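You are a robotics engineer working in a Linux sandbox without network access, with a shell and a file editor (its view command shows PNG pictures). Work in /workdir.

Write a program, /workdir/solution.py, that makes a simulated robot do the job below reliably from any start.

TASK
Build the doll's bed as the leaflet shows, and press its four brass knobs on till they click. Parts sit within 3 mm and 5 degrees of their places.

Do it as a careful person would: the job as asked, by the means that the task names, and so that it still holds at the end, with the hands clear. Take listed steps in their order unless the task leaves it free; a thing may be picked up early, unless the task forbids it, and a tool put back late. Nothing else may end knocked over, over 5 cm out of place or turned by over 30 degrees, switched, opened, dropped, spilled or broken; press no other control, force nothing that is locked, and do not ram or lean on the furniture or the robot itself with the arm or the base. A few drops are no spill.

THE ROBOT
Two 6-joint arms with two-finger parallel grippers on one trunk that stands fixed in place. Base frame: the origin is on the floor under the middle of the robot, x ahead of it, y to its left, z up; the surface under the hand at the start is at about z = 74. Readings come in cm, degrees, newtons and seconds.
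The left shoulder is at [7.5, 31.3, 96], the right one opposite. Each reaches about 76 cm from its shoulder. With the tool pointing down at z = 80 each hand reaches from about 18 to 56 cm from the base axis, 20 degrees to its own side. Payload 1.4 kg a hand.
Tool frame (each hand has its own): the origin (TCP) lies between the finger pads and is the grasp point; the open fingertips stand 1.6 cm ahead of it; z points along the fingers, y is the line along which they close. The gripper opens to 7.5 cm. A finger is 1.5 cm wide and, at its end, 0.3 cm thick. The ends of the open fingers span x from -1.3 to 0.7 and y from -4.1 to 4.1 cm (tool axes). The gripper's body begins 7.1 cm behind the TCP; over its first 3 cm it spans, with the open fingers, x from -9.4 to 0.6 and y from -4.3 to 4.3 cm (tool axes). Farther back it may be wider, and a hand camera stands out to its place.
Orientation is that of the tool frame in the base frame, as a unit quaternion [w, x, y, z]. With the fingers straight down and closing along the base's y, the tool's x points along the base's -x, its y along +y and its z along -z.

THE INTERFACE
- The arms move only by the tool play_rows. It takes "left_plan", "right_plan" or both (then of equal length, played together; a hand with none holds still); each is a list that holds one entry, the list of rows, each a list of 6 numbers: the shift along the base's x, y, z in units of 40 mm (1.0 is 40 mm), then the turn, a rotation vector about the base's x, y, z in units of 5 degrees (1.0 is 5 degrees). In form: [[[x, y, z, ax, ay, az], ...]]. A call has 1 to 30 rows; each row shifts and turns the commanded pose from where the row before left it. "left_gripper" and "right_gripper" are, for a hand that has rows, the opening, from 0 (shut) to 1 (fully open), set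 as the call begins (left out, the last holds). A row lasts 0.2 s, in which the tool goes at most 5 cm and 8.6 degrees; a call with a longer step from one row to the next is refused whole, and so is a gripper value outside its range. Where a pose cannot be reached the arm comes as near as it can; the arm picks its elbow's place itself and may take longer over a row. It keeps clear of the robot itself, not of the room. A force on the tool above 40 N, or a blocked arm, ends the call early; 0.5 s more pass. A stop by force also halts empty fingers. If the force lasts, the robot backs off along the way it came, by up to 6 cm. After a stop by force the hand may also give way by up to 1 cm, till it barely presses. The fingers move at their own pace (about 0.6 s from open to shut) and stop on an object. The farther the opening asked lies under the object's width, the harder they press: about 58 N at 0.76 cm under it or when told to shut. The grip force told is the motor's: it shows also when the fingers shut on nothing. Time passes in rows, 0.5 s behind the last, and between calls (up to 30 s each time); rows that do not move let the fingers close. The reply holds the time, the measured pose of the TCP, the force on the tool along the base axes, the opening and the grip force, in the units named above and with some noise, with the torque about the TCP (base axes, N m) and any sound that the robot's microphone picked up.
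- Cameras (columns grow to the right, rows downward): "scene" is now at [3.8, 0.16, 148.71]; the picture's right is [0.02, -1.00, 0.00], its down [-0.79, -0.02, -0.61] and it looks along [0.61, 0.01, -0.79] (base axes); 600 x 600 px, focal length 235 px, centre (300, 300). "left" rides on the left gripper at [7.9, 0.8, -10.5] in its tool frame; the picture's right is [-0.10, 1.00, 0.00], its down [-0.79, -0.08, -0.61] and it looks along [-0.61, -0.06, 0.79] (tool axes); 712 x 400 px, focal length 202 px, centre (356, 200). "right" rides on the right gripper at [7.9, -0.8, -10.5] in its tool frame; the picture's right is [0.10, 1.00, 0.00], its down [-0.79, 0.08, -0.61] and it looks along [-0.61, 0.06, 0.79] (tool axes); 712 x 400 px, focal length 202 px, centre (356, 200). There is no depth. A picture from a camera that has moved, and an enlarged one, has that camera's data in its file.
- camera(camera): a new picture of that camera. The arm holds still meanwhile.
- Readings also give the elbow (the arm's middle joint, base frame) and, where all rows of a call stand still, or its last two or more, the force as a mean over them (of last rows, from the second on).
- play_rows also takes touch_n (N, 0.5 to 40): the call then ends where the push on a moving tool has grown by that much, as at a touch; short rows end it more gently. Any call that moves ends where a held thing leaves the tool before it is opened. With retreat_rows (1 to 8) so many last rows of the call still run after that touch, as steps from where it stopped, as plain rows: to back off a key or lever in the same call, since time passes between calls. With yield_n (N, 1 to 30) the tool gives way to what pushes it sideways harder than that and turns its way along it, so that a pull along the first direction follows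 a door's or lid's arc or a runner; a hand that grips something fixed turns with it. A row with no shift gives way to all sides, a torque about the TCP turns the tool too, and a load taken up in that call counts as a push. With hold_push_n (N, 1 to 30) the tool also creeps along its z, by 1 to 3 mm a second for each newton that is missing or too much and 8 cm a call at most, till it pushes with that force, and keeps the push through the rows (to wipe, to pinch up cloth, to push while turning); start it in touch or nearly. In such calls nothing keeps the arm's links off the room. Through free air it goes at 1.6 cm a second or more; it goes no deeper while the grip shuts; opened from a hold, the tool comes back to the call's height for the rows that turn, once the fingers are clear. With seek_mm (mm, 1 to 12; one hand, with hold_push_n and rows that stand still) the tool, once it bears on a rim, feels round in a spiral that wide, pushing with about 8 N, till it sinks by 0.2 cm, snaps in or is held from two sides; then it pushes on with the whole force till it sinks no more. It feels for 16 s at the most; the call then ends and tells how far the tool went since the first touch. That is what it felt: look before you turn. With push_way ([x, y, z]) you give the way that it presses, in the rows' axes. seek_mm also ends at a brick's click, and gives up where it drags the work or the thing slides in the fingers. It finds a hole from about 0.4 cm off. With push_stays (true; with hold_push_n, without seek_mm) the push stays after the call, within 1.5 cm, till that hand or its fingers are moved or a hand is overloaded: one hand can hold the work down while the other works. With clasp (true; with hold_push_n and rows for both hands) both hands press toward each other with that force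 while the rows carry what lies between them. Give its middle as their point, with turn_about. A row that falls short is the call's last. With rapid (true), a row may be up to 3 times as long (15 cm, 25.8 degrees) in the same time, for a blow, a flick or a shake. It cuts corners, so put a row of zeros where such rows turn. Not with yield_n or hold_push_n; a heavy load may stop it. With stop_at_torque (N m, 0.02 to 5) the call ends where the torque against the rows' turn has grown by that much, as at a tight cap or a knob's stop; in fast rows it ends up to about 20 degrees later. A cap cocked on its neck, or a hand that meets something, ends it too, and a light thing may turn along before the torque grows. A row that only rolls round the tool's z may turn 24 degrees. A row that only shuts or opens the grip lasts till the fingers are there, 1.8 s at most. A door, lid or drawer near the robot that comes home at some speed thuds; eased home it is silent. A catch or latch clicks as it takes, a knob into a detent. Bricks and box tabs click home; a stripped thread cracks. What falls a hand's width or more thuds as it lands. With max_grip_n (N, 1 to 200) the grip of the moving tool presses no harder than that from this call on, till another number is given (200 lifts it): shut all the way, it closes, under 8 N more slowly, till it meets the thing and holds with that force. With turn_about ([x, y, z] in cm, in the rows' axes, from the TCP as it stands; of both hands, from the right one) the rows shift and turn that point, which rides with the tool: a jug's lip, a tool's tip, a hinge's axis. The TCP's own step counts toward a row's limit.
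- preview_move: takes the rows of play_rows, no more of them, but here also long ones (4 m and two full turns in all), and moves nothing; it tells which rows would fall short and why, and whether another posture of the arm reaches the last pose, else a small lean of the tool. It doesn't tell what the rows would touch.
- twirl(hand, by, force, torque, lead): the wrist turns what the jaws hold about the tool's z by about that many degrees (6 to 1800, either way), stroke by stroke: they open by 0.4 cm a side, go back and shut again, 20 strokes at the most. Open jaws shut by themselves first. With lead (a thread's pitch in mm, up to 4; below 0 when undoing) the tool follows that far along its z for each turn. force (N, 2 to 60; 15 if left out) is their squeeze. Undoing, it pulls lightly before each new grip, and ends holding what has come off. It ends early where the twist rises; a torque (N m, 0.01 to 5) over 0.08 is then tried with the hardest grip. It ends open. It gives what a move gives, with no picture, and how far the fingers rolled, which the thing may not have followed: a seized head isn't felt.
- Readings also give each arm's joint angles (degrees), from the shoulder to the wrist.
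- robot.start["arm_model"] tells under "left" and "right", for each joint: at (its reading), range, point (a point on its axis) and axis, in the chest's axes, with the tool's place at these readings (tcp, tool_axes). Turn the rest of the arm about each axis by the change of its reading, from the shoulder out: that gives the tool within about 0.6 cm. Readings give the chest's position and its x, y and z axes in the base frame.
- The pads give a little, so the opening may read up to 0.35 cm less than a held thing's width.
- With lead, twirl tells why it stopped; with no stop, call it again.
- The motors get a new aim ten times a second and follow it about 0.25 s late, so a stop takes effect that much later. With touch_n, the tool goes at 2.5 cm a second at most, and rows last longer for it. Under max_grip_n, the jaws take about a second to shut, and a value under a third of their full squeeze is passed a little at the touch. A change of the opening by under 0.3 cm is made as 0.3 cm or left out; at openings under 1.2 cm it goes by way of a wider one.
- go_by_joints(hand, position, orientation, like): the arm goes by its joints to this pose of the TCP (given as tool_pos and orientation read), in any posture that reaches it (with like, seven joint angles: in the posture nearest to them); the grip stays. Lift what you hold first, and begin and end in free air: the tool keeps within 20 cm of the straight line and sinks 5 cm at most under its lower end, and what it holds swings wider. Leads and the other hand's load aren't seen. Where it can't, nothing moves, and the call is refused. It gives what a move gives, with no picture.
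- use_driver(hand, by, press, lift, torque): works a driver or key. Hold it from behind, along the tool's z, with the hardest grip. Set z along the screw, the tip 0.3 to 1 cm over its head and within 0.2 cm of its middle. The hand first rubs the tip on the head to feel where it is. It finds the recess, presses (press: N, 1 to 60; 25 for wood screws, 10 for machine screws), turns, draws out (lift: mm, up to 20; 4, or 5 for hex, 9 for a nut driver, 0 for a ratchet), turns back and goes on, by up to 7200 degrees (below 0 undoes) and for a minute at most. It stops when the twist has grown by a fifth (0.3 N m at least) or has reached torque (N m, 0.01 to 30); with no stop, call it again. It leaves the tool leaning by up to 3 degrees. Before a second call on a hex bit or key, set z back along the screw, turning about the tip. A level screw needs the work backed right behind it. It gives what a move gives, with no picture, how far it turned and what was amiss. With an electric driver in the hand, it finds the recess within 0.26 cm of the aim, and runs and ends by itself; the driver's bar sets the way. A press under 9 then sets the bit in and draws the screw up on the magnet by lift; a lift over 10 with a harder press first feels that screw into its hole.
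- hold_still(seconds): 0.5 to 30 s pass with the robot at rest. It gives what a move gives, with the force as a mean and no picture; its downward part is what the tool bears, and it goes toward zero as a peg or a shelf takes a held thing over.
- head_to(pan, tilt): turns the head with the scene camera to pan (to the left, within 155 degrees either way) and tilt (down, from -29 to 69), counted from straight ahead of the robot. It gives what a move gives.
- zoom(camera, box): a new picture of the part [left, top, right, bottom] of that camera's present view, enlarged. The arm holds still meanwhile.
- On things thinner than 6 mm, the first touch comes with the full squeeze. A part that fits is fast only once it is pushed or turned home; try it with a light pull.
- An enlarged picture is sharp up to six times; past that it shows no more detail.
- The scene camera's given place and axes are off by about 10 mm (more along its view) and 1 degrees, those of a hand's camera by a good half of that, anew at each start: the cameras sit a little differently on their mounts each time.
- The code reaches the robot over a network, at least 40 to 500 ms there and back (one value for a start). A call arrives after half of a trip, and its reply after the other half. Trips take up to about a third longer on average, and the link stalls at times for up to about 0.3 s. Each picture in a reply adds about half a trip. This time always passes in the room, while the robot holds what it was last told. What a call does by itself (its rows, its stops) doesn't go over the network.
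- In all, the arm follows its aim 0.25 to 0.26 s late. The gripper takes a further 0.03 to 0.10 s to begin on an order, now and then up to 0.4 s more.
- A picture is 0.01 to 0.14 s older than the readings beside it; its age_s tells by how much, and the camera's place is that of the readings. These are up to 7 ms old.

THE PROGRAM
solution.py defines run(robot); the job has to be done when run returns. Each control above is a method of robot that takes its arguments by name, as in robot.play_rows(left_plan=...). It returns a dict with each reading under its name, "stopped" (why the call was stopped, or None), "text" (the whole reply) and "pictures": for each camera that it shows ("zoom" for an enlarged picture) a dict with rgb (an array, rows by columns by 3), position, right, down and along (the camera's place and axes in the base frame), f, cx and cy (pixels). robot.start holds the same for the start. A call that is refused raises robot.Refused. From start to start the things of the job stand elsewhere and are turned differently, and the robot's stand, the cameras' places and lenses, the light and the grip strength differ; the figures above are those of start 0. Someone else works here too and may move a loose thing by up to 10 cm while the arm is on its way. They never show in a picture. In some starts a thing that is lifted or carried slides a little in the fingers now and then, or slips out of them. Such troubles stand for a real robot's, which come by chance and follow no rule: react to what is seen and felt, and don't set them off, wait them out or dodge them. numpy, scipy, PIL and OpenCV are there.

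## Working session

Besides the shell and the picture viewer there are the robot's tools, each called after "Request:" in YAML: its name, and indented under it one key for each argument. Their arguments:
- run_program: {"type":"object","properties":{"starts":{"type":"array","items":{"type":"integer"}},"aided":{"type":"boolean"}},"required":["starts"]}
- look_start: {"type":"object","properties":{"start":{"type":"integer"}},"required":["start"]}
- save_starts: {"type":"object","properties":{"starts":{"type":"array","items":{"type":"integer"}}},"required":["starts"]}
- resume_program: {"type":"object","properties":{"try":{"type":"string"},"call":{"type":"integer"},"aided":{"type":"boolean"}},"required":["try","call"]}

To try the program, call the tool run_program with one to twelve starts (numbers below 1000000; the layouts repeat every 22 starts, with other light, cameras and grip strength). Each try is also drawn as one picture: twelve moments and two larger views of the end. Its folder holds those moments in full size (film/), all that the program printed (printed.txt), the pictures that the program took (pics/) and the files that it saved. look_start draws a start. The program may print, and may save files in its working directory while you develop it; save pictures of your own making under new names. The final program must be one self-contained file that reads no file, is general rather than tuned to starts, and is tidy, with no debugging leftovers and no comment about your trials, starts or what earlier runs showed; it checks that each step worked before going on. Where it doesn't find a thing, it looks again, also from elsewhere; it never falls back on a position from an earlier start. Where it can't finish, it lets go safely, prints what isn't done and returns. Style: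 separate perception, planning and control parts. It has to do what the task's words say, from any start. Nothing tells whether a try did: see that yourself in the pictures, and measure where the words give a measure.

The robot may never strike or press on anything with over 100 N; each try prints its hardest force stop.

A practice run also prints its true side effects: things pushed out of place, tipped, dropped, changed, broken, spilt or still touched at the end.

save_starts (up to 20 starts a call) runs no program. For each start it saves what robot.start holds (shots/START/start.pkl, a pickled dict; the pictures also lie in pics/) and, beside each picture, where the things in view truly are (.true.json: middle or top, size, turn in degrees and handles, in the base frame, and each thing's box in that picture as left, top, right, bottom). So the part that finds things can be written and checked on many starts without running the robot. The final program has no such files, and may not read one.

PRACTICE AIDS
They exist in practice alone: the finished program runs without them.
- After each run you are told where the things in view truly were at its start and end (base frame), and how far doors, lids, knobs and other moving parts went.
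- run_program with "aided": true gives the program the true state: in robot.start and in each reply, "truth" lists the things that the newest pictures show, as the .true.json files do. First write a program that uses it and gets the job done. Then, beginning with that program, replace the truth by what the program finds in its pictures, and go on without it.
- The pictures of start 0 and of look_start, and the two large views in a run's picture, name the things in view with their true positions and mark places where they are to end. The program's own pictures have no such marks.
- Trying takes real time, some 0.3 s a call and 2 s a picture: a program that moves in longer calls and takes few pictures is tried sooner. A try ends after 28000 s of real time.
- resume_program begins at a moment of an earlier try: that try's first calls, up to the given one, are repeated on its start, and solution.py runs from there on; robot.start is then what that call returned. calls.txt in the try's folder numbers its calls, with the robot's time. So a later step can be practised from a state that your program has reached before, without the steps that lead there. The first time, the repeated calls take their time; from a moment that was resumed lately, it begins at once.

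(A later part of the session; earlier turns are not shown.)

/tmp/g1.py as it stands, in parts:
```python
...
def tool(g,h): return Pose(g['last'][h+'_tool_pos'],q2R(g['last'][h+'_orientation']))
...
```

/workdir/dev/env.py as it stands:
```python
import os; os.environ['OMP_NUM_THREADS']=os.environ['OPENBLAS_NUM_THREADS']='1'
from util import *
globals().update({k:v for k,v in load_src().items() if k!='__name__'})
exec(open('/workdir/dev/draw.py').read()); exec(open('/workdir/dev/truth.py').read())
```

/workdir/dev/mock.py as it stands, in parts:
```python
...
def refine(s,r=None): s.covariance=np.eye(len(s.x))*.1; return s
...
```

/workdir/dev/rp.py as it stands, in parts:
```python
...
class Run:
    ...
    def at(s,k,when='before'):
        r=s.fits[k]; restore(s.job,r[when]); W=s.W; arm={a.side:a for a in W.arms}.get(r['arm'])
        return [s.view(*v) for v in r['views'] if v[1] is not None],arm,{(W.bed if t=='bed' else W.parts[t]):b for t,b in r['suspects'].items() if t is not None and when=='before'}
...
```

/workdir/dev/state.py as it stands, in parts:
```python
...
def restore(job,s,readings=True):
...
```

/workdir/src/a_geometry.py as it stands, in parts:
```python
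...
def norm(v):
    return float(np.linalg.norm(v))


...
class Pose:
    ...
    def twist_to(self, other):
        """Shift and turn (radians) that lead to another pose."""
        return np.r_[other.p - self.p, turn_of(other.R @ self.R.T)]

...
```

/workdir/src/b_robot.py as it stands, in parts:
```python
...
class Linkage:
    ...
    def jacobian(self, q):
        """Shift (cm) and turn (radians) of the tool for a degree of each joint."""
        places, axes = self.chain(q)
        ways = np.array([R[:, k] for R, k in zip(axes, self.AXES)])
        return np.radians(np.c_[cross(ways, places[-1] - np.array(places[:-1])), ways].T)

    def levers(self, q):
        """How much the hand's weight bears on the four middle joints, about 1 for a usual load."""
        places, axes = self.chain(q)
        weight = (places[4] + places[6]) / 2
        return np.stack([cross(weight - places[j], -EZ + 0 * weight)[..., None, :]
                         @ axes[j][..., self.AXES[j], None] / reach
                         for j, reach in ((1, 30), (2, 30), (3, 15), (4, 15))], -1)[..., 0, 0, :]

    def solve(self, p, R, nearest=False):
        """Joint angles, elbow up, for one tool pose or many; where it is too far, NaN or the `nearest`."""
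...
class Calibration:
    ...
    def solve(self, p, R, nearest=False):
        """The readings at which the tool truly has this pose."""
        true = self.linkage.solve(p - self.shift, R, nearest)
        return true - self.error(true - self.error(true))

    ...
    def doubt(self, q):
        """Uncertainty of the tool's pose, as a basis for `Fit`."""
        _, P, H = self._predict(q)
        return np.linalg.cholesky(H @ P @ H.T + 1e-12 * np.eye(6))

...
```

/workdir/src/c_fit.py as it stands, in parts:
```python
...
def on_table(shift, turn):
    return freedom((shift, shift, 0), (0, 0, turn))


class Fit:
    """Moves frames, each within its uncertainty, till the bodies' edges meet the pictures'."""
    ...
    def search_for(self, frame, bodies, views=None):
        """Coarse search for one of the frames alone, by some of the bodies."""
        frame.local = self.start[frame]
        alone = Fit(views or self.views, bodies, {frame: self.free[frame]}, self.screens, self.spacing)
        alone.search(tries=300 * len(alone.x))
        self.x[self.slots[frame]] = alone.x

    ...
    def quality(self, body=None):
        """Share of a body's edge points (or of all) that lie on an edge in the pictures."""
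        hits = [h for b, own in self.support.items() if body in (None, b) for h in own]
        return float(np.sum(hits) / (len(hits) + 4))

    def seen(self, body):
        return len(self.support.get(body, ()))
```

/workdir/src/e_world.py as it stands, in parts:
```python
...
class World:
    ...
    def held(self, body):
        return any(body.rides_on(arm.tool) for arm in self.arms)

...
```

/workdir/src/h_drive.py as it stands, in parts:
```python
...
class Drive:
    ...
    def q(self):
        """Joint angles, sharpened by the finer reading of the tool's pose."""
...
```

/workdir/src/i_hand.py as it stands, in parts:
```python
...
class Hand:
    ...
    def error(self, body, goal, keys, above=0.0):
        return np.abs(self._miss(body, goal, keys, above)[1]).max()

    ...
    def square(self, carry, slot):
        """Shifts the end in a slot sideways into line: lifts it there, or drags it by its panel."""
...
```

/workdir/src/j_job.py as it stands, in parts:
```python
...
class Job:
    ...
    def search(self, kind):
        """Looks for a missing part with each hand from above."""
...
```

```bash
cd /workdir && cat dev/rp.py && cat dev/harness.py
```

```text
import sys; sys.path.insert(0,'/workdir/dev')
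from env import *
exec(open('/workdir/dev/state.py').read())
class Run:
    def __init__(s,name):
        s.d='/workdir/runs/'+name; s.st=pickle.load(open(s.d+'/start.pkl','rb')); s.R=records(s.d); s.job=Job(FakeRobot(s.st)); s.W=s.job.world
        s.files=[f for f in sorted(glob.glob(s.d+'/pics/*.png'),key=lambda f:int(os.path.basename(f).split('_')[0])) if not os.path.basename(f).startswith('000')]
        s.cams={'scene':s.W.scene,**{a.side:a.camera for a in s.W.arms}}; s.fits={r['k']:r for r in s.R if r['t']=='fit'}
    def view(s,cam,i,meta=None): return View({**load_pic(s.files[i]),**(meta or {})},s.cams[cam])
    def at(s,k,when='before'):
        r=s.fits[k]; restore(s.job,r[when]); W=s.W; arm={a.side:a for a in W.arms}.get(r['arm'])
        return [s.view(*v) for v in r['views'] if v[1] is not None],arm,{(W.bed if t=='bed' else W.parts[t]):b for t,b in r['suspects'].items() if t is not None and when=='before'}
    def draw(s,V,scale=1): return [overlay(v,s.W.things+[s.W.board],s.W.screens,4,scale) for v in V]
if __name__=='__main__':
    r=Run(sys.argv[1]); ims=[]
    for k in sys.argv[2:]:
        k,*sel=k.split(':'); V,a,S=r.at(int(k.rstrip('b')),'before' if k[-1]=='b' else 'after'); ims+=r.draw([V[int(i)] for i in sel] if sel else V)
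    sheet(ims,2 if len(ims)!=3 else 3,'/tmp/l.png')

class Stop(BaseException): pass
H=dict(n=0,pics=0,depth=0,t0=time.time(),limit=1e9,job=None,fits=0)
def log(*a):
    j=H['job']; t=j.world.link.readings['time'] if j else 0
    H['log'].write(f"{H['n']:4d} {t:6.1f} "+' '*H['depth']+' '.join(f'{x:.2f}' if isinstance(x,float) else str(x) for x in a)+'\n'); H['log'].flush()
def rec(**k): pickle.dump(dict(n=H['n'],**k),H['rec']); H['rec'].flush()
def fp(p): return f'({p.p[0]:.2f},{p.p[1]:.2f},{p.p[2]:.2f} y{p.yaw:.1f} t{p.tilt:.1f})'
def hook(cls,name,before=None,after=None):
    old=getattr(cls,name)
    def new(self,*a,**k):
        c=before(self,*a,**k) if before else None
        H['depth']+=1
        try: r=old(self,*a,**k)
        finally: H['depth']-=1
        if after: after(self,c,r,*a,**k)
        return r
    setattr(cls,name,new)
def install():
    np.set_printoptions(precision=2,suppress=True,linewidth=250)
    H['log']=open('log.txt','w'); H['rec']=open('rec.pkl','wb')
    def call_b(s,name,**k):
        if s.readings['time']>H['limit'] or os.path.exists('/workdir/dev/STOP'): raise Stop()
    def call_a(s,c,r,name,**k):
        H['n']+=1
        odd=[l for l in r['text'].split('\n') if not l.startswith(('time','left_','right_','chest','head pan','left joints','right joints','stops so far')) and l.strip()]
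        if name in('camera','zoom'):
            for p in r['pictures'].values(): p['rgb']=np.ascontiguousarray(p['rgb']); H.setdefault('ids',{})[id(p['rgb'])]=(H['pics'],{q:v for q,v in p.items() if q!='rgb'}); H['pics']+=1
            odd=[l for l in odd if 'ound' in l or 'hear' in l]
        if odd or r['stopped']: log('!!',name,r['stopped'],' | '.join(odd)[:300])
    hook(Link,'call',call_b,call_a)
    def fol_a(s,c,r,path,*a,**k):
        rec(t='move',side=s.side,q0=c[0],lead=c[1],goal=path[-1],prev=path[-3:],rows=len(path),q=s.q,F=s.reading('contact_force'),T=s.reading('wrist_torque'))
        log('mv',s.side[0],len(path),'d',path[-1]-c[0],'e',s.q-path[-1])
    hook(Drive,'follow',lambda s,*a,**k:(s.q,dict(zip((1,-1),s.leads(a[0][-1])))),fol_a)
    hook(Drive,'grip',None,lambda s,c,r,o:log('grip',float(o),'->',s.reading('width')))
    def tag(f):
        W=H['job'].world
        return 'bed' if f is W.bed else W.parts.index(f) if f in W.parts else None
    def vtag(v):
        W=H['job'].world; cams={id(W.scene):'scene',**{id(a.camera):a.side for a in W.arms}}
        return (cams[id(v.camera)],*H['ids'].get(id(v.rgb),(None,None)))
    def fit_b(s,views,suspects=None):
        s.update(); return snap(H['job']),{f:f.pose for f in [*(suspects or {}),*[a.tool for a in s.arms if any(v.camera is a.camera for v in views)]]},{tag(f):b for f,b in (suspects or {}).items()},list(s.parts),time.process_time(),{f:f.local for f in suspects or {}}
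    def fit_a(s,c,r,views,suspects=None):
        rec(t='fit',k=H['fits'],before=c[0],after=snap(H['job']),views=[vtag(v) for v in views],arm=vtag(views[0])[0],suspects=c[2]); 
        o=f"FIT#{H['fits']} v{len(views)} q{r.quality():.2f}"; H['fits']+=1
        for f,p in c[1].items():
            g=c[5][f].gap_to(f.local) if f in c[5] else p.gap_to(f.pose)
            o+=f" | {getattr(f,'kind','bed' if f is s.bed else 'tool')} {g[0]:.2f},{g[1]:.1f}"+(f" q{r.quality(f):.2f}/{r.seen(f)} {fp(f.pose)}" if f.solid else '')
        poor=[f'{p.kind}{fp(p.pose)}q{r.quality(p):.2f}/{r.seen(p)}' for p in s.parts if r.seen(p)>=10 and r.quality(p)<.4]; S=H['job'].planner.slots
        if s.bed in (suspects or {}) and S[0].part: o+=' | T'+fp(S[0].part.pose)+(f' S{S[1].pose.inv(S[1].part.pose.p)[:2]} {wrap(S[1].part.pose.yaw-S[0].part.pose.yaw,180):.1f}' if S[1].part else '')
        log(o,('POOR '+str(poor)) if poor else '',f'{time.process_time()-c[4]:.1f}s')
    hook(World,'forget',lambda s,p:log('FORGET',p.kind,fp(p.pose)))
    hook(World,'survey',lambda s:log('SURVEY'))
    hook(Planner,'lookout',None,lambda s,c,r,*a:log('lookout',r))
    def play_a(s,c,r,aims,opening=None,**k):
        if H.get('pressing') is not None: log('newtons',k.get('hold_push_n',0)); log('bear lead',s.aim-s.q,'dq',s.q-H['pressing'],'F',s.reading('contact_force'),r)
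    hook(Drive,'play',None,play_a)
    def bd_a(s,*a): log('bear lead',s.aim-s.q,'dq',s.q-H['pressing'],'F',s.reading('contact_force')); H.update(pressing=None)
    hook(Drive,'bear_down',lambda s,*a:H.update(pressing=s.q),bd_a)
    hook(World,'fit',fit_b,fit_a)
    def truth(kind=None):
        T=H['job'].world.link.readings.get('truth') or []; T=T['things'] if isinstance(T,dict) else T
        return T
    def near_truth(part):
        if part is None: return ''
        T=[t for t in truth() if part.family in t['name']]
        if not T: return ''
        t=min(T,key=lambda t:norm(np.array(t['centre'])-part.middle)); return f"T{t['centre']} y{t['yaw']} t{t['tilt']} d{np.array(t['centre'])-part.middle}"
    H['near_truth']=near_truth
    def insp_a(s,c,r,part,arm):
        g=c.gap_to(nearest_twin(part.kind,part.pose,c)); log('inspect',r,part.kind,fp(part.pose),f'moved {g[0]:.2f},{g[1]:.0f}',near_truth(part)); rec(t='inspect',after=snap(H['job']),pics=H['pics'])
    hook(World,'inspect',lambda s,part,arm:part.pose,insp_a)
    hook(World,'confirm',None,lambda s,c,r,part,slot,arm:log('CONFIRM',r,slot.name,fp(part.pose),'slot',fp(slot.pose),near_truth(part),*([slot._offsets(part.pose).ravel()]+[near_truth(u.part) for u in slot.supports] if part.kind=='rail' else [])))
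    hook(World,'find_missing',lambda s,*a,**k:list(s.parts),lambda s,c,r,*a,**k:len(c)!=len(s.parts) and log('found',[p.kind+fp(p.pose) for p in s.parts if p not in c]))
    hook(Hand,'steer',lambda s,b,g,k,above=0.,**kw:log('steer',s._miss(b,g,k,above)[1].round(1)),lambda s,c,r,b,g,k,above=0.,**kw:r and log('steered',r,s._miss(b,g,k,above)[1].round(1)))
    def study_a(s,c,r,slot):
        p=s.load; G=[s._gate(slot)]; log('study off',*[((joint_points(p.kind,p.pose)-joint_points(p.kind,g))@g.R).ravel() for g in G],near_truth(p),*[near_truth(u.part) for u in slot.supports])
    hook(Hand,'_study',None,study_a)
    hook(Hand,'_enter',None,lambda s,c,r,*a:log('ENTER',r))
    hook(RailSlot,'shunt',None,lambda s,c,r,p,h:log('SLIDE',tuple(map(int,h)),r,s._offsets(p).ravel()))
    hook(Hand,'shunt',lambda s,c,slot:log('SHUNT',c.arm.side,f'lean {np.degrees(np.arccos(-c.pick.R[2,2])):.0f}'))
    hook(Hand,'_dip',None,lambda s,c,r,b,l:log('dip',float(b.pose.p[2]-l)))
    hook(World,'slippage',None,lambda s,c,r,p,f:r and log('GRIP',p.kind,float(r)))
    hook(Planner,'choose_site',None,lambda s,c,r:log('SITE',fp(s.world.bed.pose)))
    hook(Hand,'_drag',lambda s,d:s.arm.tool.pose,lambda s,c,r,d:log('DRAG',d,s.arm.tool.pose.p-c.p))
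    hook(Drive,'anchor',lambda s,q:s.q,lambda s,c,r,q:log('anchor',s.side[0],s.q-c))
    hook(Hand,'_roomiest',None,lambda s,c,r,*a:log('room',float(r[0]),float(r[1])))
    for n in('fill','shunt','square','press','take_stock'): hook(Job,n,lambda s,*a,n=n:(rec(t='step',state=snap(s)),log('----',n,*[x.name for x in a])))
    def stage_b(s,slot):
        if s.stage>=H.get('stage',99): raise Stop()
    hook(Job,'fill',stage_b)
    hook(Job,'move',lambda s,c,slot:log('MOVE',c.part.kind,fp(c.part.pose),'->',slot.name if c.settled is None else 'park',fp(c.release),c.arm.side,f'cost {c.cost:.1f} rough {c.grasp.rough} lean {np.degrees(np.arccos(-c.pick.R[2,2])):.0f}'))
    hook(Hand,'press',lambda s,c,e:log('PRESS',fp(c.part.pose),c.arm.side,f'lean {np.degrees(np.arccos(-c.pick.R[2,2])):.0f}'),lambda s,c,r,*a:log('PRESSED',s.world.link.clicks))
    hook(Hand,'square',lambda s,c,slot:log('SQUARE',c.part.kind,c.arm.side,float(skew(slot))))
    oi=Setback.__init__
    def init(s,*a): oi(s,*a); log('SETBACK',*a)
    Setback.__init__=init
    globals()['print']=lambda *a:None
def layout_of(st):
    best=[]
    for k in range(20):
        d=json.load(open('/workdir/dev/layouts.json'))[str(k)]; best.append((norm(np.array(d)-np.r_[st['left_tool_pos'],st['right_tool_pos'],st['head pan, tilt']]),k))
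    return min(best)
def run(robot):
    import builtins
    install(); cfg=json.load(open('/workdir/dev/cfg.json')); H['limit']=cfg.get('limit',1e9); H['stage']=cfg.get('stage',99); out=''
    try:
        if cfg.get('resume'):
            d,n=cfg['resume']; d='/workdir/runs/'+d; st=pickle.load(open(d+'/start.pkl','rb')); now=dict(robot.start)
            job=Job(FakeRobot(st)); job.world.link.robot=robot; H['job']=job; H['n']=n
            restore(job,[r for r in records(d) if r['t']=='step' and r['n']==n][-1]['state']); job.prepare=lambda:None
        else:
            st=dict(robot.start); job=H['job']=Job(robot)
        pickle.dump(st,open('start.pkl','wb')); H['layout']=layout_of(st)[1]; log('cwd',os.getcwd(),layout_of(st))
        out=experiment(job,cfg)
    except Stop: out='stopped'
    except Exception: log(traceback.format_exc()); out=traceback.format_exc()[-200:]
    rec(t='end',state=snap(H['job'])); log('END',out)
    builtins.print(out,f"calls {H['n']} pics {H['pics']} real {time.time()-H['t0']:.0f} cpu {time.process_time():.0f}")
def experiment(job,cfg):
    Job.SETBACKS=cfg.get('setbacks',Job.SETBACKS)
    job.build(); job.withdraw(); return f'undone {job.undone()[:2]}'
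```

```bash
cd /workdir && python dev/rp.py 027_start72 114b 114 && echo ok
```

```text
ok
```

View /tmp/l.png

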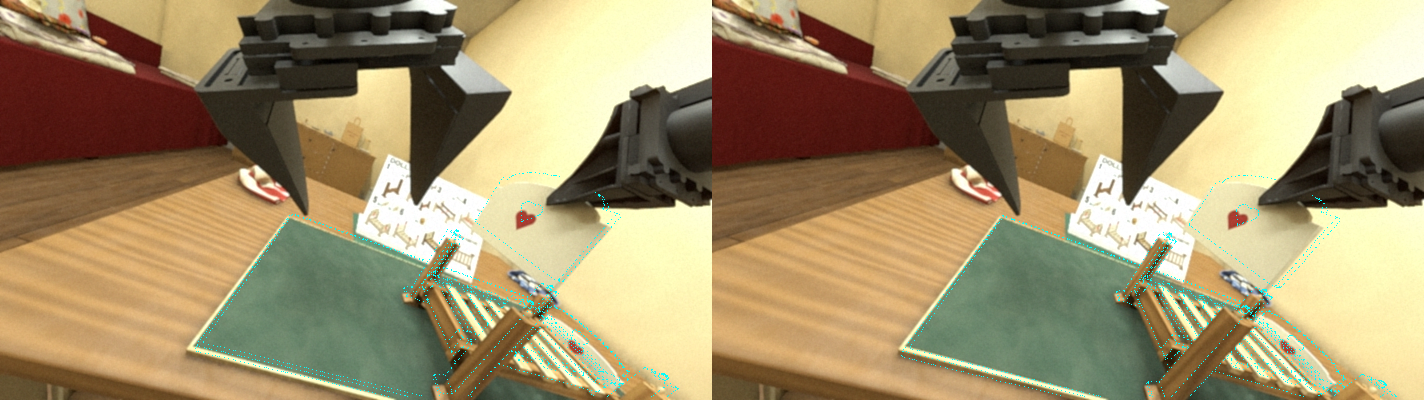

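```bash
cd /workdir && cat src/b_robot.py | sed -n 1,213p
```

```text
# ======================================================================================
# Models of the robot (the gripper in its tool frame)
# ======================================================================================

FULL_OPENING, TIP_Z = 7.5, 1.6

# Cuts through a finger: z, front x, back x, and inner and outer y from its gripping face.
FINGER_CUTS = np.array([(TIP_Z, 0.6, -0.5, 0, 0.26), (0, 0.66, -1.96, 0, 0.5),
                        (-1, 0.66, -2.84, 0.07, 0.71), (-3, 0.72, -4.64, 0.2, 1.43),
                        (-4.2, 0.75, -6.8, 0.26, 1.9), (-5, 0.78, -9.6, 0.3, 2.2)])


def finger_solid(side):
    cuts = [box(back, front, side * inner, side * outer, z, z)
            for z, front, back, inner, outer in FINGER_CUTS]
    pieces = [np.vstack(pair) for pair in zip(cuts, cuts[1:])]
    return Solid(pieces, bulk=pieces, sharp=100, veil=0.12)


def screen(*boxes):
    pieces = [box(*limits) for limits in boxes]
    return Solid(pieces, bulk=pieces, spacing=50, veil=0.2)


FINGER_SOLIDS = {side: finger_solid(side) for side in (1, -1)}
FINGER_FEET = {side: screen((-9.8, 0.8, -2 * side, 2.2 * side, -6.8, -5)) for side in (1, -1)}
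PALM = screen((-10, 0.6, -4.9, 4.9, -9.3, -5.6), (-7.5, -1.3, -3.1, 3.1, -20, -9))
CAMERA_MOUNT = screen((-2, 8, -2, 2, -12.6, -11), (6.5, 12, -3.3, 3.3, -15, -9.5))
LINK_SCREENS = {1: screen((-6.5, 6.5, -6.5, 6.5, 0, 32)),
                2: screen((-10.5, -1.5, -4.5, 4.5, -3, 28)),
                3: screen((-4, 4, -4, 4, -3, 4), (-11.5, -3.5, -3.4, 3.4, 3, 11))}


def beads(start, end, radius, count):
    return np.c_[np.linspace(start, end, count), np.full(count, radius)]


def finger_balls():
    """Balls (x, y, z, radius) that fill the finger on the side of +y."""
    balls = []
    for z in (TIP_Z - 0.14, 1.0, 0.4, -0.4, -1.4, -2.6, -3.8, -5.0):
        _, front, back, _, outer = (np.interp(-z, -FINGER_CUTS[:, 0], c) for c in FINGER_CUTS.T)
        r = outer / 2
        count = int(np.ceil((front - back) / (0.7 + 1.2 * r))) + 1
        balls.append(beads((front - r, r, z), (back + r, r, z), r, count))
    return np.vstack(balls + [beads((-0.4, 1.1, -6.2), (-8.8, 1.1, -6.2), 1.4, 4)])


FINGER_BALLS = finger_balls()
PALM_BALLS = np.vstack([beads((-1.2, y, -7.6), (-8.2, y, -7.6), 2.3, 4) for y in (-3, 0, 3)]
                       + [beads((-4.4, 0, -11), (-4.4, 0, -17), 3.8, 3),
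                          beads((0.5, 0, -11.8), (5.5, 0, -11.8), 1.6, 3),
                          beads((9.3, -0.8, -12.3), (9.3, 0.8, -12.3), 3.0, 2)])
LINK_BALLS = {1: beads((0, 0, 16), (0, 0, 26.4), 7.0, 2), 2: beads((-6, 0, 4), (-6, 0, 24.5), 5.5, 5),
              3: beads((-5, 0, 7.4), (-8.5, 0, 7.4), 4.3, 2)}
TRUNK_BOXES = np.array([[(-15, -42, 0), (17.5, 42, 92)], [(-6, -4, 90), (5.5, 4, 160)]], float)


def gripper_balls(opening):
    finger = FINGER_BALLS + (0, opening / 2, 0, 0)
    return np.vstack([finger, finger * (1, -1, 1, 1), PALM_BALLS])


def spin(axis, degrees):
    """Rotation matrices about axis 0, 1 or 2 for an array of angles."""
    c, s = np.cos(np.radians(degrees)), np.sin(np.radians(degrees))
    a, b = (axis + 1) % 3, (axis + 2) % 3
    R = np.zeros(np.shape(degrees) + (3, 3))
    R[..., axis, axis], R[..., a, a], R[..., b, b], R[..., a, b], R[..., b, a] = 1, c, c, -s, s
    return R


class Linkage:
    """Kinematics of one arm. Joint angles count from the upright pose, alike for both arms."""

    AXES = (2, 1, 1, 1, 0, 2)
    LINKS = np.array([(2, 0, 0), (0, 0, 26.4), (-6, 0, 24.5), (0, 0, 7.4), (0, 0, 0), (4.4, 0, 16.63)])
    LISTED = [0, 1, 3, 4, 5, 6]
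    UPRIGHT = np.array([0, 0, 0, 0, 90, 0])
    STRAIGHTEST_ELBOW = 22.0

    def __init__(self, model, chest):
        self.base = np.r_[model["point"][0][:2], model["point"][1][2]] + np.round(chest, 1)
        mirror = np.sign(model["axis"][0][2])
        self.signs = np.array([mirror, 1, 1, 1, mirror, mirror])
        ends = (np.array(model["range"])[self.LISTED].T - self.UPRIGHT) * self.signs
        self.low, self.high = ends.min(0), ends.max(0)
        self.low[2] = self.STRAIGHTEST_ELBOW

    def from_reading(self, angles):
        return (np.array(angles)[self.LISTED] - self.UPRIGHT) * self.signs

    def chain(self, q):
        """Places of the six joints and the TCP, and the axes of the six links."""
        q = np.asarray(q, float)
        places, axes, R = [np.broadcast_to(self.base, q.shape[:-1] + (3,))], [], np.eye(3)
        for j in range(6):
            R = R @ spin(self.AXES[j], q[..., j])
            axes.append(R)
            places.append(places[-1] + R @ self.LINKS[j])
        return places, axes

    def pose(self, q):
        places, axes = self.chain(q)
        return Pose(places[-1], axes[-1])

    def jacobian(self, q):
        """Shift (cm) and turn (radians) of the tool for a degree of each joint."""
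        places, axes = self.chain(q)
        ways = np.array([R[:, k] for R, k in zip(axes, self.AXES)])
        return np.radians(np.c_[cross(ways, places[-1] - np.array(places[:-1])), ways].T)

    def levers(self, q):
        """How much the hand's weight bears on the four middle joints, about 1 for a usual load."""
        places, axes = self.chain(q)
        weight = (places[4] + places[6]) / 2
        return np.stack([cross(weight - places[j], -EZ + 0 * weight)[..., None, :]
                         @ axes[j][..., self.AXES[j], None] / reach
                         for j, reach in ((1, 30), (2, 30), (3, 15), (4, 15))], -1)[..., 0, 0, :]

    def solve(self, p, R, nearest=False):
        """Joint angles, elbow up, for one tool pose or many; where it is too far, NaN or the `nearest`."""
        wrist = p - R @ self.LINKS[5] - self.base
        heading = np.degrees(np.arctan2(wrist[..., 1], wrist[..., 0]))
        R = spin(2, -heading) @ R
        side = -np.arcsin(np.clip(R[..., 1, 2], -1, 1))
        roll = np.arctan2(R[..., 1, 0], R[..., 1, 1])
        pitch = (np.arctan2(R[..., 0, 2], R[..., 2, 2]) + 1) % (2 * np.pi) - 1
        out = np.hypot(wrist[..., 0], wrist[..., 1]) - self.LINKS[0, 0] - self.LINKS[3, 2] * np.sin(pitch)
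        up = wrist[..., 2] - self.LINKS[3, 2] * np.cos(pitch)
        upper, fore = norm(self.LINKS[1]), norm(self.LINKS[2])
        cosine = (out ** 2 + up ** 2 - upper ** 2 - fore ** 2) / (2 * upper * fore)
        bend = np.arccos(np.clip(cosine, -1, 0.978) if nearest else np.where(np.abs(cosine) <= 1, cosine, np.nan))
        shoulder = np.arctan2(out, up) - np.arctan2(fore * np.sin(bend), upper + fore * np.cos(bend))
        elbow = bend - np.arctan2(self.LINKS[2, 0], self.LINKS[2, 2])
        rest = np.degrees([shoulder, elbow, pitch - shoulder - elbow, side, roll])
        return np.stack([heading, *rest], -1)

    def room(self, q):
        """Degrees left to the nearest joint limit."""
        return np.nan_to_num(np.minimum(q - self.low, self.high - q), nan=-99).min(-1)


class Calibration:
    """Tracks how far an arm truly stands from its readings, as a Kalman filter.

    The state holds six joint offsets, the sag of four joints under the arm's weight, a shift of
    the base, and six joint errors that hold only near the pose of the last look.
    """

    SPREAD = np.r_[np.full(6, 2.0), np.full(4, 0.8), 1.4, 1.4, 0.4, 0.15, 0.15, 0.15, 0.3, 0.3, 0.3]
    DRIFT = 0.012
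    NEAR = 70.0
    LOCAL = slice(13, 19)

    def __init__(self, linkage):
        self.linkage = linkage
        self.x = np.zeros(len(self.SPREAD))
        self.P = np.diag(self.SPREAD ** 2)
        self.looked_at = np.zeros(6)

    def _kept(self, q):
        return np.exp(-np.linalg.norm(q - self.looked_at, axis=-1) / self.NEAR)

    def error(self, q):
        """True joint angles less the read ones."""
        error = self.x[:6] + self._kept(q)[..., None] * self.x[self.LOCAL]
        error[..., 1:5] += self.x[6:10] * self.linkage.levers(q)
        return error

    @property
    def shift(self):
        return self.x[10:13]

    def chain(self, q):
        places, axes = self.linkage.chain(q + self.error(q))
        return [place + self.shift for place in places], axes

    def pose(self, q):
        places, axes = self.chain(q)
        return Pose(places[-1], axes[-1])

    def solve(self, p, R, nearest=False):
        """The readings at which the tool truly has this pose."""
        true = self.linkage.solve(p - self.shift, R, nearest)
        return true - self.error(true - self.error(true))

    def _predict(self, q):
        kept, scale = self._kept(q), np.ones(len(self.x))
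        scale[self.LOCAL] = kept
        fresh = np.full(len(self.x), self.DRIFT ** 2 * (1 - kept))
        fresh[self.LOCAL] = self.SPREAD[self.LOCAL] ** 2 * (1 - kept ** 2 + 0.03)
        J = self.linkage.jacobian(q + self.error(q))
        H = np.c_[J, J[:, 1:5] * self.linkage.levers(q), np.eye(6, 3), J]
        return self.x * scale, self.P * np.outer(scale, scale) + np.diag(fresh), H

    def doubt(self, q):
        """Uncertainty of the tool's pose, as a basis for `Fit`."""
        _, P, H = self._predict(q)
        return np.linalg.cholesky(H @ P @ H.T + 1e-12 * np.eye(6))

    def learn(self, q, pose, covariance):
        """Takes in a fitted tool pose; the covariance is in units of `doubt`."""
        doubt, expected = self.doubt(q), self.pose(q)
        x, P, H = self._predict(q)
        gain = P @ np.linalg.solve(doubt, H).T
        self.x, self.looked_at = x, q.copy()
        for _ in range(2):
            self.x = self.x + gain @ np.linalg.solve(doubt, expected.twist_to(pose))
            expected = self.pose(q)
        self.P = P - gain @ (np.eye(6) - covariance) @ gain.T
```

```bash
cd /workdir && cat > /tmp/t72.py <<'E'
import sys; sys.path.insert(0,'/workdir/dev')
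from rp import *
np.set_printoptions(precision=2,suppress=True,linewidth=200)
r=Run('027_start72')
for mult in (1,2,3,5):
    V,arm,S=r.at(114); W=r.W
    d=arm.calibration.doubt(arm.q)
    if mult==1: print('doubt sd',np.sqrt((d@d.T).diagonal())*np.r_[1,1,1,57.3,57.3,57.3])
    p0=arm.tool.pose
    things=[t for t in W.things if not W.held(t)]
    f=Fit(V,things+[W.board],{arm.tool:d*mult},W.things+W.screens)
    s=f.search(tries=1800); p1=arm.tool.pose
    f.refine((7,4,3))
    print(mult,round(s,2),round(f.quality(),2),f.x*mult,p0.twist_to(arm.tool.pose)*np.r_[1,1,1,57.3,57.3,57.3],[ (t.kind,round(f.quality(t),2)) for t in things if f.seen(t)>30])
E
python /tmp/t72.py
```

```text
doubt sd [0.12 0.14 0.11 0.4  0.38 0.29]
1 0.25 0.47 [ 4.01 -1.24 -2.32 -0.69  1.23  2.07] [ 0.47 -0.02 -0.05 -0.27 -0.62  0.22] [('short panel', 0.37), ('tall end', 0.56), ('short end', 0.32), ('rail', 0.35), ('rail', 0.44), ('slat', 0.33), ('slat', 0.49), ('slat', 0.61), ('slat', 0.19), ('slat', 0.54)]
2 0.33 0.68 [ 3.    0.57 -1.54 -7.77 -5.16 -1.9 ] [ 0.35  0.19 -0.03 -1.72 -1.16  0.33] [('short panel', 0.7), ('tall end', 0.63), ('short end', 0.59), ('rail', 0.58), ('rail', 0.5), ('slat', 0.68), ('slat', 0.82), ('slat', 0.71), ('slat', 0.81), ('slat', 0.79)]
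3 0.37 0.67 [ 2.9   0.55 -0.89 -7.6  -4.62 -1.99] [ 0.34  0.18  0.04 -1.68 -1.12  0.34] [('short panel', 0.7), ('tall end', 0.63), ('short end', 0.6), ('rail', 0.57), ('rail', 0.49), ('slat', 0.68), ('slat', 0.81), ('slat', 0.74), ('slat', 0.8), ('slat', 0.77)]
5 0.38 0.68 [ 2.87  0.73 -1.48 -7.95 -5.57 -2.04] [ 0.33  0.2  -0.03 -1.73 -1.2   0.33] [('short panel', 0.68), ('tall end', 0.63), ('short end', 0.59), ('rail', 0.57), ('rail', 0.48), ('slat', 0.68), ('slat', 0.83), ('slat', 0.72), ('slat', 0.81), ('slat', 0.77)]
```

```bash
cd /workdir && cat > /tmp/t73.py <<'E'
import sys; sys.path.insert(0,'/workdir/dev')
from rp import *
np.set_printoptions(precision=2,suppress=True,linewidth=200)
for name in sys.argv[1:]:
    r=Run(name); W=r.W; out=[]
    for k,f in r.fits.items():
        if len(f['views'])!=1 or f['arm']=='scene' or k<4: continue
        res=[]
        for wide in (0,1):
            V,arm,S=r.at(k)
            if not V: break
            d=arm.calibration.doubt(arm.q); D=d
            if wide:
                J=arm.linkage.jacobian(arm.q); D=np.linalg.cholesky(d@d.T+J@J.T*0.8**2)
            p0=arm.tool.pose
            things=[t for t in W.things if not W.held(t)]
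            free={t:t.doubt for t in things if t.slot is None}; free[W.bed]=on_table(.1,.3); free[arm.tool]=D
            F=Fit(V,things+[W.board],free,W.things+W.screens)
            F.search_for(arm.tool,F.bodies); F.refine((7,4,3))
            tw=p0.twist_to(arm.tool.pose)
            res.append((F.quality(),np.linalg.solve(arm.linkage.jacobian(arm.q),tw),norm(np.linalg.solve(d,tw)),sum(map(len,F.support.values()))))
        if len(res)==2:
            out.append((res[0][0],res[1][0]))
            if res[1][0]>res[0][0]+0.04 or res[0][0]<0.6 or res[1][0]<res[0][0]-0.04: print(name,k,arm.side,arm.q.round(0),f'{res[0][0]:.2f} {res[1][0]:.2f} n{res[0][3]} sig {res[0][2]:.1f} {res[1][2]:.1f}',res[1][1],flush=True)
    print(name,len(out),np.percentile(np.array(out),[5,25,50],axis=0).T)
E
ls runs | grep 027; (python /tmp/t73.py 027_start72 027_start60 027_start63 027_start67 > /tmp/o1.txt 2>&1 &); python /tmp/t73.py 027_start68 027_start61 027_start62 027_start66 > /tmp/o2.txt 2>&1; sleep 5; cat /tmp/o1.txt /tmp/o2.txt
```

```text
027_start20
027_start21
027_start49
027_start52
027_start60
027_start63
027_start66
027_start67
027_start68
027_start69
027_start72
027_start79
027_start72 4 left [-52.  22. 126.  31. -24.  28.] 0.73 0.78 n799 sig 5.0 3.8 [ 0.82 -0.36  0.55  0.31  0.34  1.25]
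027_start72 9 right [19. 61. 48. 67. -2. 39.] 0.70 0.76 n888 sig 3.0 3.9 [-0.19 -0.53  1.28 -0.71 -0.54 -0.34]
027_start72 11 left [-40.  18. 124.  36.   1.  43.] 0.73 0.79 n580 sig 3.0 5.8 [ 0.81 -0.    0.1  -0.06  0.15  0.47]
027_start72 22 left [-17.  46.  65.  36.  45.  63.] 0.69 0.75 n459 sig 2.8 6.5 [ 0.64 -0.17  1.18 -0.12  0.9   0.81]
027_start72 96 left [24. 46. 76. 54. 14. 81.] 0.71 0.67 n565 sig 2.3 17.3 [ 0.64  0.77 -1.43  0.95  0.13  0.55]
027_start72 103 left [22. 54. 64. 59.  1. 78.] 0.62 0.69 n423 sig 4.5 8.4 [ 0.68 -0.21 -0.83  0.78  1.6   0.6 ]
027_start72 114 left [ 47. -11. 117.  62.  40.  29.] 0.47 0.70 n1118 sig 6.2 8.1 [ 0.96 -0.1   0.08  0.26  1.95  0.18]
027_start72 44 [[0.69 0.73 0.77]
 [0.7  0.75 0.77]]
027_start60 89 right [-35.  32.  82.  41. -16. -34.] 0.72 0.78 n697 sig 4.6 14.7 [-0.07 -1.26  1.97 -1.54 -0.67  0.61]
027_start68 28 left [-16.  44.  81.  43.  -1. -18.] 0.84 0.72 n844 sig 4.2 4.7 [-0.06  0.55 -0.73  0.46  0.55 -0.72]
027_start68 130 left [ 6. 28. 73. 64. 59. 70.] 0.57 0.60 n532 sig 2.0 17.4 [ 1.32  1.55 -0.01  0.9   2.58  2.16]
027_start68 68 [[0.69 0.75 0.82]
 [0.68 0.74 0.82]]
Traceback (most recent call last):
  File "/tmp/t73.py", line 5, in <module>
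    r=Run(name); W=r.W; out=[]
  File "/workdir/dev/rp.py", line 6, in __init__
    s.d='/workdir/runs/'+name; s.st=pickle.load(open(s.d+'/start.pkl','rb')); s.R=records(s.d); s.job=Job(FakeRobot(s.st)); s.W=s.job.world
                                                ~~~~^^^^^^^^^^^^^^^^^^^^^^^
FileNotFoundError: [Errno 2] No such file or directory: '/workdir/runs/027_start61/start.pkl'
```

```bash
cd /workdir && cat /tmp/o1.txt | tail -12; cat > /tmp/t74.py <<'E'
import sys; sys.path.insert(0,'/workdir/dev')
from rp import *
import matplotlib
E
python -c "import matplotlib; print(matplotlib.__version__)"; cat dev/state.py
```

```text
027_start72 22 left [-17.  46.  65.  36.  45.  63.] 0.69 0.75 n459 sig 2.8 6.5 [ 0.64 -0.17  1.18 -0.12  0.9   0.81]
027_start72 96 left [24. 46. 76. 54. 14. 81.] 0.71 0.67 n565 sig 2.3 17.3 [ 0.64  0.77 -1.43  0.95  0.13  0.55]
027_start72 103 left [22. 54. 64. 59.  1. 78.] 0.62 0.69 n423 sig 4.5 8.4 [ 0.68 -0.21 -0.83  0.78  1.6   0.6 ]
027_start72 114 left [ 47. -11. 117.  62.  40.  29.] 0.47 0.70 n1118 sig 6.2 8.1 [ 0.96 -0.1   0.08  0.26  1.95  0.18]
027_start72 44 [[0.69 0.73 0.77]
 [0.7  0.75 0.77]]
027_start60 89 right [-35.  32.  82.  41. -16. -34.] 0.72 0.78 n697 sig 4.6 14.7 [-0.07 -1.26  1.97 -1.54 -0.67  0.61]
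027_start60 144 right [-30.  36. 100.  49.  14. -82.] 0.75 0.88 n307 sig 7.1 9.5 [-0.04  0.04 -0.38  0.42 -2.82 -0.25]
027_start60 57 [[0.71 0.74 0.79]
 [0.72 0.75 0.8 ]]
027_start63 36 left [-12.  16. 126.   8.  -8. -17.] 0.71 0.79 n918 sig 3.0 3.5 [ 0.28  0.42 -0.26 -0.28  0.52  0.22]
027_start63 39 right [-10.  11. 118.  16. -52. -56.] 0.69 0.75 n913 sig 5.8 8.5 [-1.05  0.08  0.65 -0.87 -1.29 -0.27]
import pickle,time,traceback,os,json,glob
def _P(p): return (p.p.copy(),p.R.copy())
def snap(job):
    W=job.world; tags={id(W.bed):'bed',**{id(a.tool):a.side for a in W.arms},**{id(p):k for k,p in enumerate(W.parts)}}
    def part(p): return dict(kind=p.kind,local=_P(p.local),parent=tags.get(id(p.parent)),doubt=p.doubt)
    idx=lambda p: W.parts.index(p) if p in W.parts else None
    cams={id(W.scene):'scene',**{id(a.camera):a.side for a in W.arms}}
    S=job.planner.slots
    return dict(scene=_P(W.scene.local),board=_P(W.board.local),bed=_P(W.bed.local),felt={cams[id(k)]:v for k,v in W.felt.items()},
        readings={k:v for k,v in W.link.readings.items() if k not in('pictures','arm_model')},clicked=[k for k,s in enumerate(S) if s.part in job.clicked],
        arms=[dict(cam=_P(a.camera.local),x=a.calibration.x.copy(),P=a.calibration.P.copy(),at=a.calibration.looked_at.copy(),aim=a.drive.aim.copy(),adrift=a.drive.adrift,lead=(a.drive.lasting.copy(),a.drive.passing.copy(),a.drive.learnt_at.copy()),
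                   load=idx(job.hands[a].load),origin=job.hands[a].origin and _P(job.hands[a].origin),grasp=job.hands[a].grasp and (_P(job.hands[a].grasp.local),job.hands[a].grasp.width)) for a in W.arms],
        parts=[part(p) for p in W.parts],holder=W.holder and part(W.holder),site=S and _P(S[0].pose@Pose((0,-END_SPACING/2,0))),slots=[idx(s.part) for s in S])
def restore(job,s,readings=True):
    W=job.world; cams={'scene':W.scene,**{a.side:a.camera for a in W.arms}}
    def part(d):
        p=Part(d['kind'],Pose(*d['local'])); p.doubt=d['doubt']; return p
    W.scene.local,W.board.local,W.bed.local=(Pose(*s[k]) for k in('scene','board','bed')); W.felt={cams[k]:v for k,v in s['felt'].items()}
    if readings: W.link.readings={**W.link.readings,**s['readings']}
    W.parts=[part(d) for d in s['parts']]; W.holder=s['holder'] and part(s['holder'])
    tags={'bed':W.bed,None:None,**{a.side:a.tool for a in W.arms},**dict(enumerate(W.parts))}
    for p,d in zip(W.parts,s['parts']): p.parent=tags[d['parent']]
    for a,d in zip(W.arms,s['arms']):
        a.camera.local=Pose(*d['cam']); c=a.calibration; c.x,c.P,c.looked_at=d['x'].copy(),d['P'].copy(),d['at'].copy(); a.drive.aim=d['aim']; a.drive.adrift=d.get('adrift',False)
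        if isinstance(d['lead'],tuple): a.drive.lasting,a.drive.passing,a.drive.learnt_at=d['lead']
        h=job.hands[a]; h.taken_at=a.tool.pose; h.origin=d.get('origin') and Pose(*d['origin']); h.load=None if d['load'] is None else W.parts[d['load']]; h.grasp=d['grasp'] and Grasp(Pose(*d['grasp'][0]),d['grasp'][1],0)
    if s['site']:
        job.planner.slots=bed_slots(Pose(*s['site']))
        for sl,k in zip(job.planner.slots,s['slots']):
            if k is not None: sl.part=W.parts[k]; sl.part.slot=sl
        job.clicked={job.planner.slots[k].part for k in s.get("clicked",[])}
    W.update()
class FakeRobot:
    Refused=RuntimeError
    def __init__(s,st): s.start=st
def records(d):
    out=[]
    with open(d+'/rec.pkl','rb') as f:
        while True:
            try: out.append(pickle.load(f))
            except Exception: return outTraceback (most recent call last):
  File "<string>", line 1, in <module>
    import matplotlib; print(matplotlib.__version__)
    ^^^^^^^^^^^^^^^^^
ModuleNotFoundError: No module named 'matplotlib'
```

```bash
cd /workdir && cat > /tmp/t74.py <<'E'
import sys; sys.path.insert(0,'/workdir/dev')
from rp import *
import cv2
runs=sorted(os.path.basename(d) for d in glob.glob('/workdir/runs/027_*'))
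data={}
for name in runs:
    r=Run(name); W=r.W
    for k,f in r.fits.items():
        restore(r.job,f['after'])
        for a in W.arms:
            if any(v[0]==a.side for v in f['views']) and k>4:
                L=data.setdefault((name,a.side),[])
                row=np.r_[k,a.q,a.calibration.error(a.q),a.linkage.levers(a.q),a.calibration.shift]
                if L and np.abs(L[-1][1:7]-a.q).max()<6: L[-1]=row
                else: L.append(row)
pickle.dump(data,open('/tmp/cal.pkl','wb'))
E
python /tmp/t74.py; cat > /tmp/t75.py <<'E'
import pickle,numpy as np,cv2,sys
data=pickle.load(open('/tmp/cal.pkl','rb')); j=int(sys.argv[1]); xs=sys.argv[2]
ims=[]
for key,L in data.items():
    L=np.array(L); im=np.full((200,240,3),255,np.uint8)
    x=L[:,13+j-1]/(0.8 if j>=3 else 2.0) if xs=='l' else (L[:,1+j]-(0 if j in(0,4,5) else 60))/90
    y=L[:,7+j]-np.median(L[:,7+j])
    cv2.line(im,(120,0),(120,200),(200,200,200)); cv2.line(im,(0,100),(240,100),(200,200,200))
    for s in(-2,-1,1,2): cv2.line(im,(0,100+s*35),(240,100+s*35),(235,235,235))
    for a,b,k in zip(x,y,L[:,0]): cv2.circle(im,(int(120+a*115),int(100-b*35)),2,(int(255-min(k*1.5,255)),0,int(min(k*1.5,255))),-1)
    cv2.putText(im,key[0][-2:]+key[1][0],(2,12),0,.45,(0,0,0)); cv2.rectangle(im,(0,0),(239,199),(0,0,0)); ims.append(im)
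cv2.imwrite('/tmp/l.png',np.vstack([np.hstack(ims[i:i+6]) for i in range(0,24,6)]))
E
python /tmp/t75.py 4 l
```

```text
(no output)
```

View /tmp/l.png

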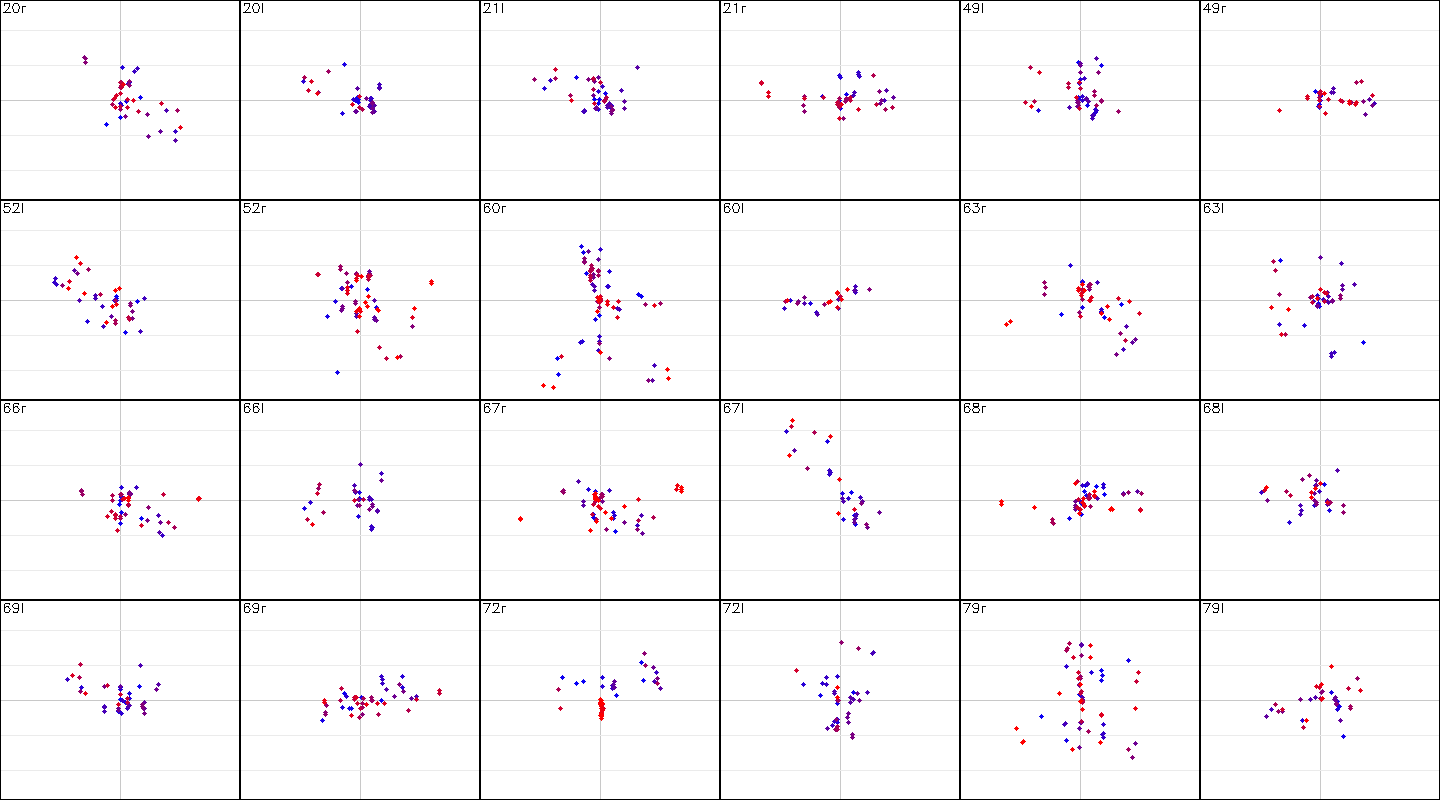

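```bash
cd /workdir && cat > /tmp/t76.py <<'E'
import pickle,numpy as np,cv2,sys
np.set_printoptions(precision=2,suppress=True,linewidth=200)
data=pickle.load(open('/tmp/cal.pkl','rb'))
def feats(L,names):
    q=np.radians(L[:,1:7]); lev=L[:,13:17]; F=[np.ones(len(L))]
    for n in names:
        if n[0]=='l': F.append(lev[:,int(n[1])-2])
        if n[0]=='t': F.append(np.tanh(lev[:,int(n[1])-2]/0.05))
        if n[0]=='q': F.append(q[:,int(n[1])-1])
        if n[0]=='s': F+= [np.sin(q[:,int(n[1])-1]),np.cos(q[:,int(n[1])-1])]
        if n[0]=='d': F+= [np.sin(2*q[:,int(n[1])-1]),np.cos(2*q[:,int(n[1])-1])]
        if n[0]=='k': F.append(L[:,0]/100)
    return np.array(F).T
def score(j,names):
    res=[]
    for key,L in data.items():
        L=np.array(L); F=feats(L,names); y=L[:,7+j]
        Hh=F@np.linalg.solve(F.T@F+0.02*np.diag([0]+[1]*(F.shape[1]-1)),F.T); res.append(np.sqrt(np.mean(((y-Hh@y)/(1-np.diag(Hh)))**2)))
    return np.sqrt(np.mean(np.square(res))),np.max(res)
c=['l2','l3','l4','l5','t4','t5','k']+[a+str(i) for a in 'qsd' for i in range(1,7)]
for j in range(6):
    base=[]; o=f'J{j+1} {score(j,[])[0]:.2f}'
    for _ in range(3):
        s=sorted((score(j,base+[n]),n) for n in c if n not in base); base.append(s[0][1]); o+=' | '+' '.join(f'{n}:{v[0]:.2f}' for v,n in s[:3])
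    print(o)
E
python /tmp/t76.py
```

```text
J1 0.30 | s6:0.23 q6:0.24 s5:0.24 | k:0.22 s5:0.22 d5:0.22 | d5:0.21 s5:0.21 q5:0.21
J2 0.46 | l2:0.39 q2:0.40 s2:0.41 | k:0.33 l4:0.38 s5:0.38 | d5:0.32 s5:0.32 d6:0.33
J3 0.46 | k:0.40 l3:0.41 l4:0.41 | l4:0.35 l3:0.35 d4:0.37 | q6:0.34 s6:0.34 s5:0.34
J4 0.56 | s6:0.49 d6:0.51 l4:0.51 | k:0.45 l4:0.46 l3:0.46 | l4:0.42 l3:0.42 q4:0.43
J5 0.54 | s6:0.35 q6:0.40 d6:0.41 | d1:0.21 s1:0.21 q1:0.23 | l5:0.20 t5:0.20 q5:0.20
J6 0.41 | l3:0.36 s5:0.37 d1:0.38 | s5:0.34 d1:0.35 q1:0.35 | d1:0.32 q1:0.32 s1:0.32
```

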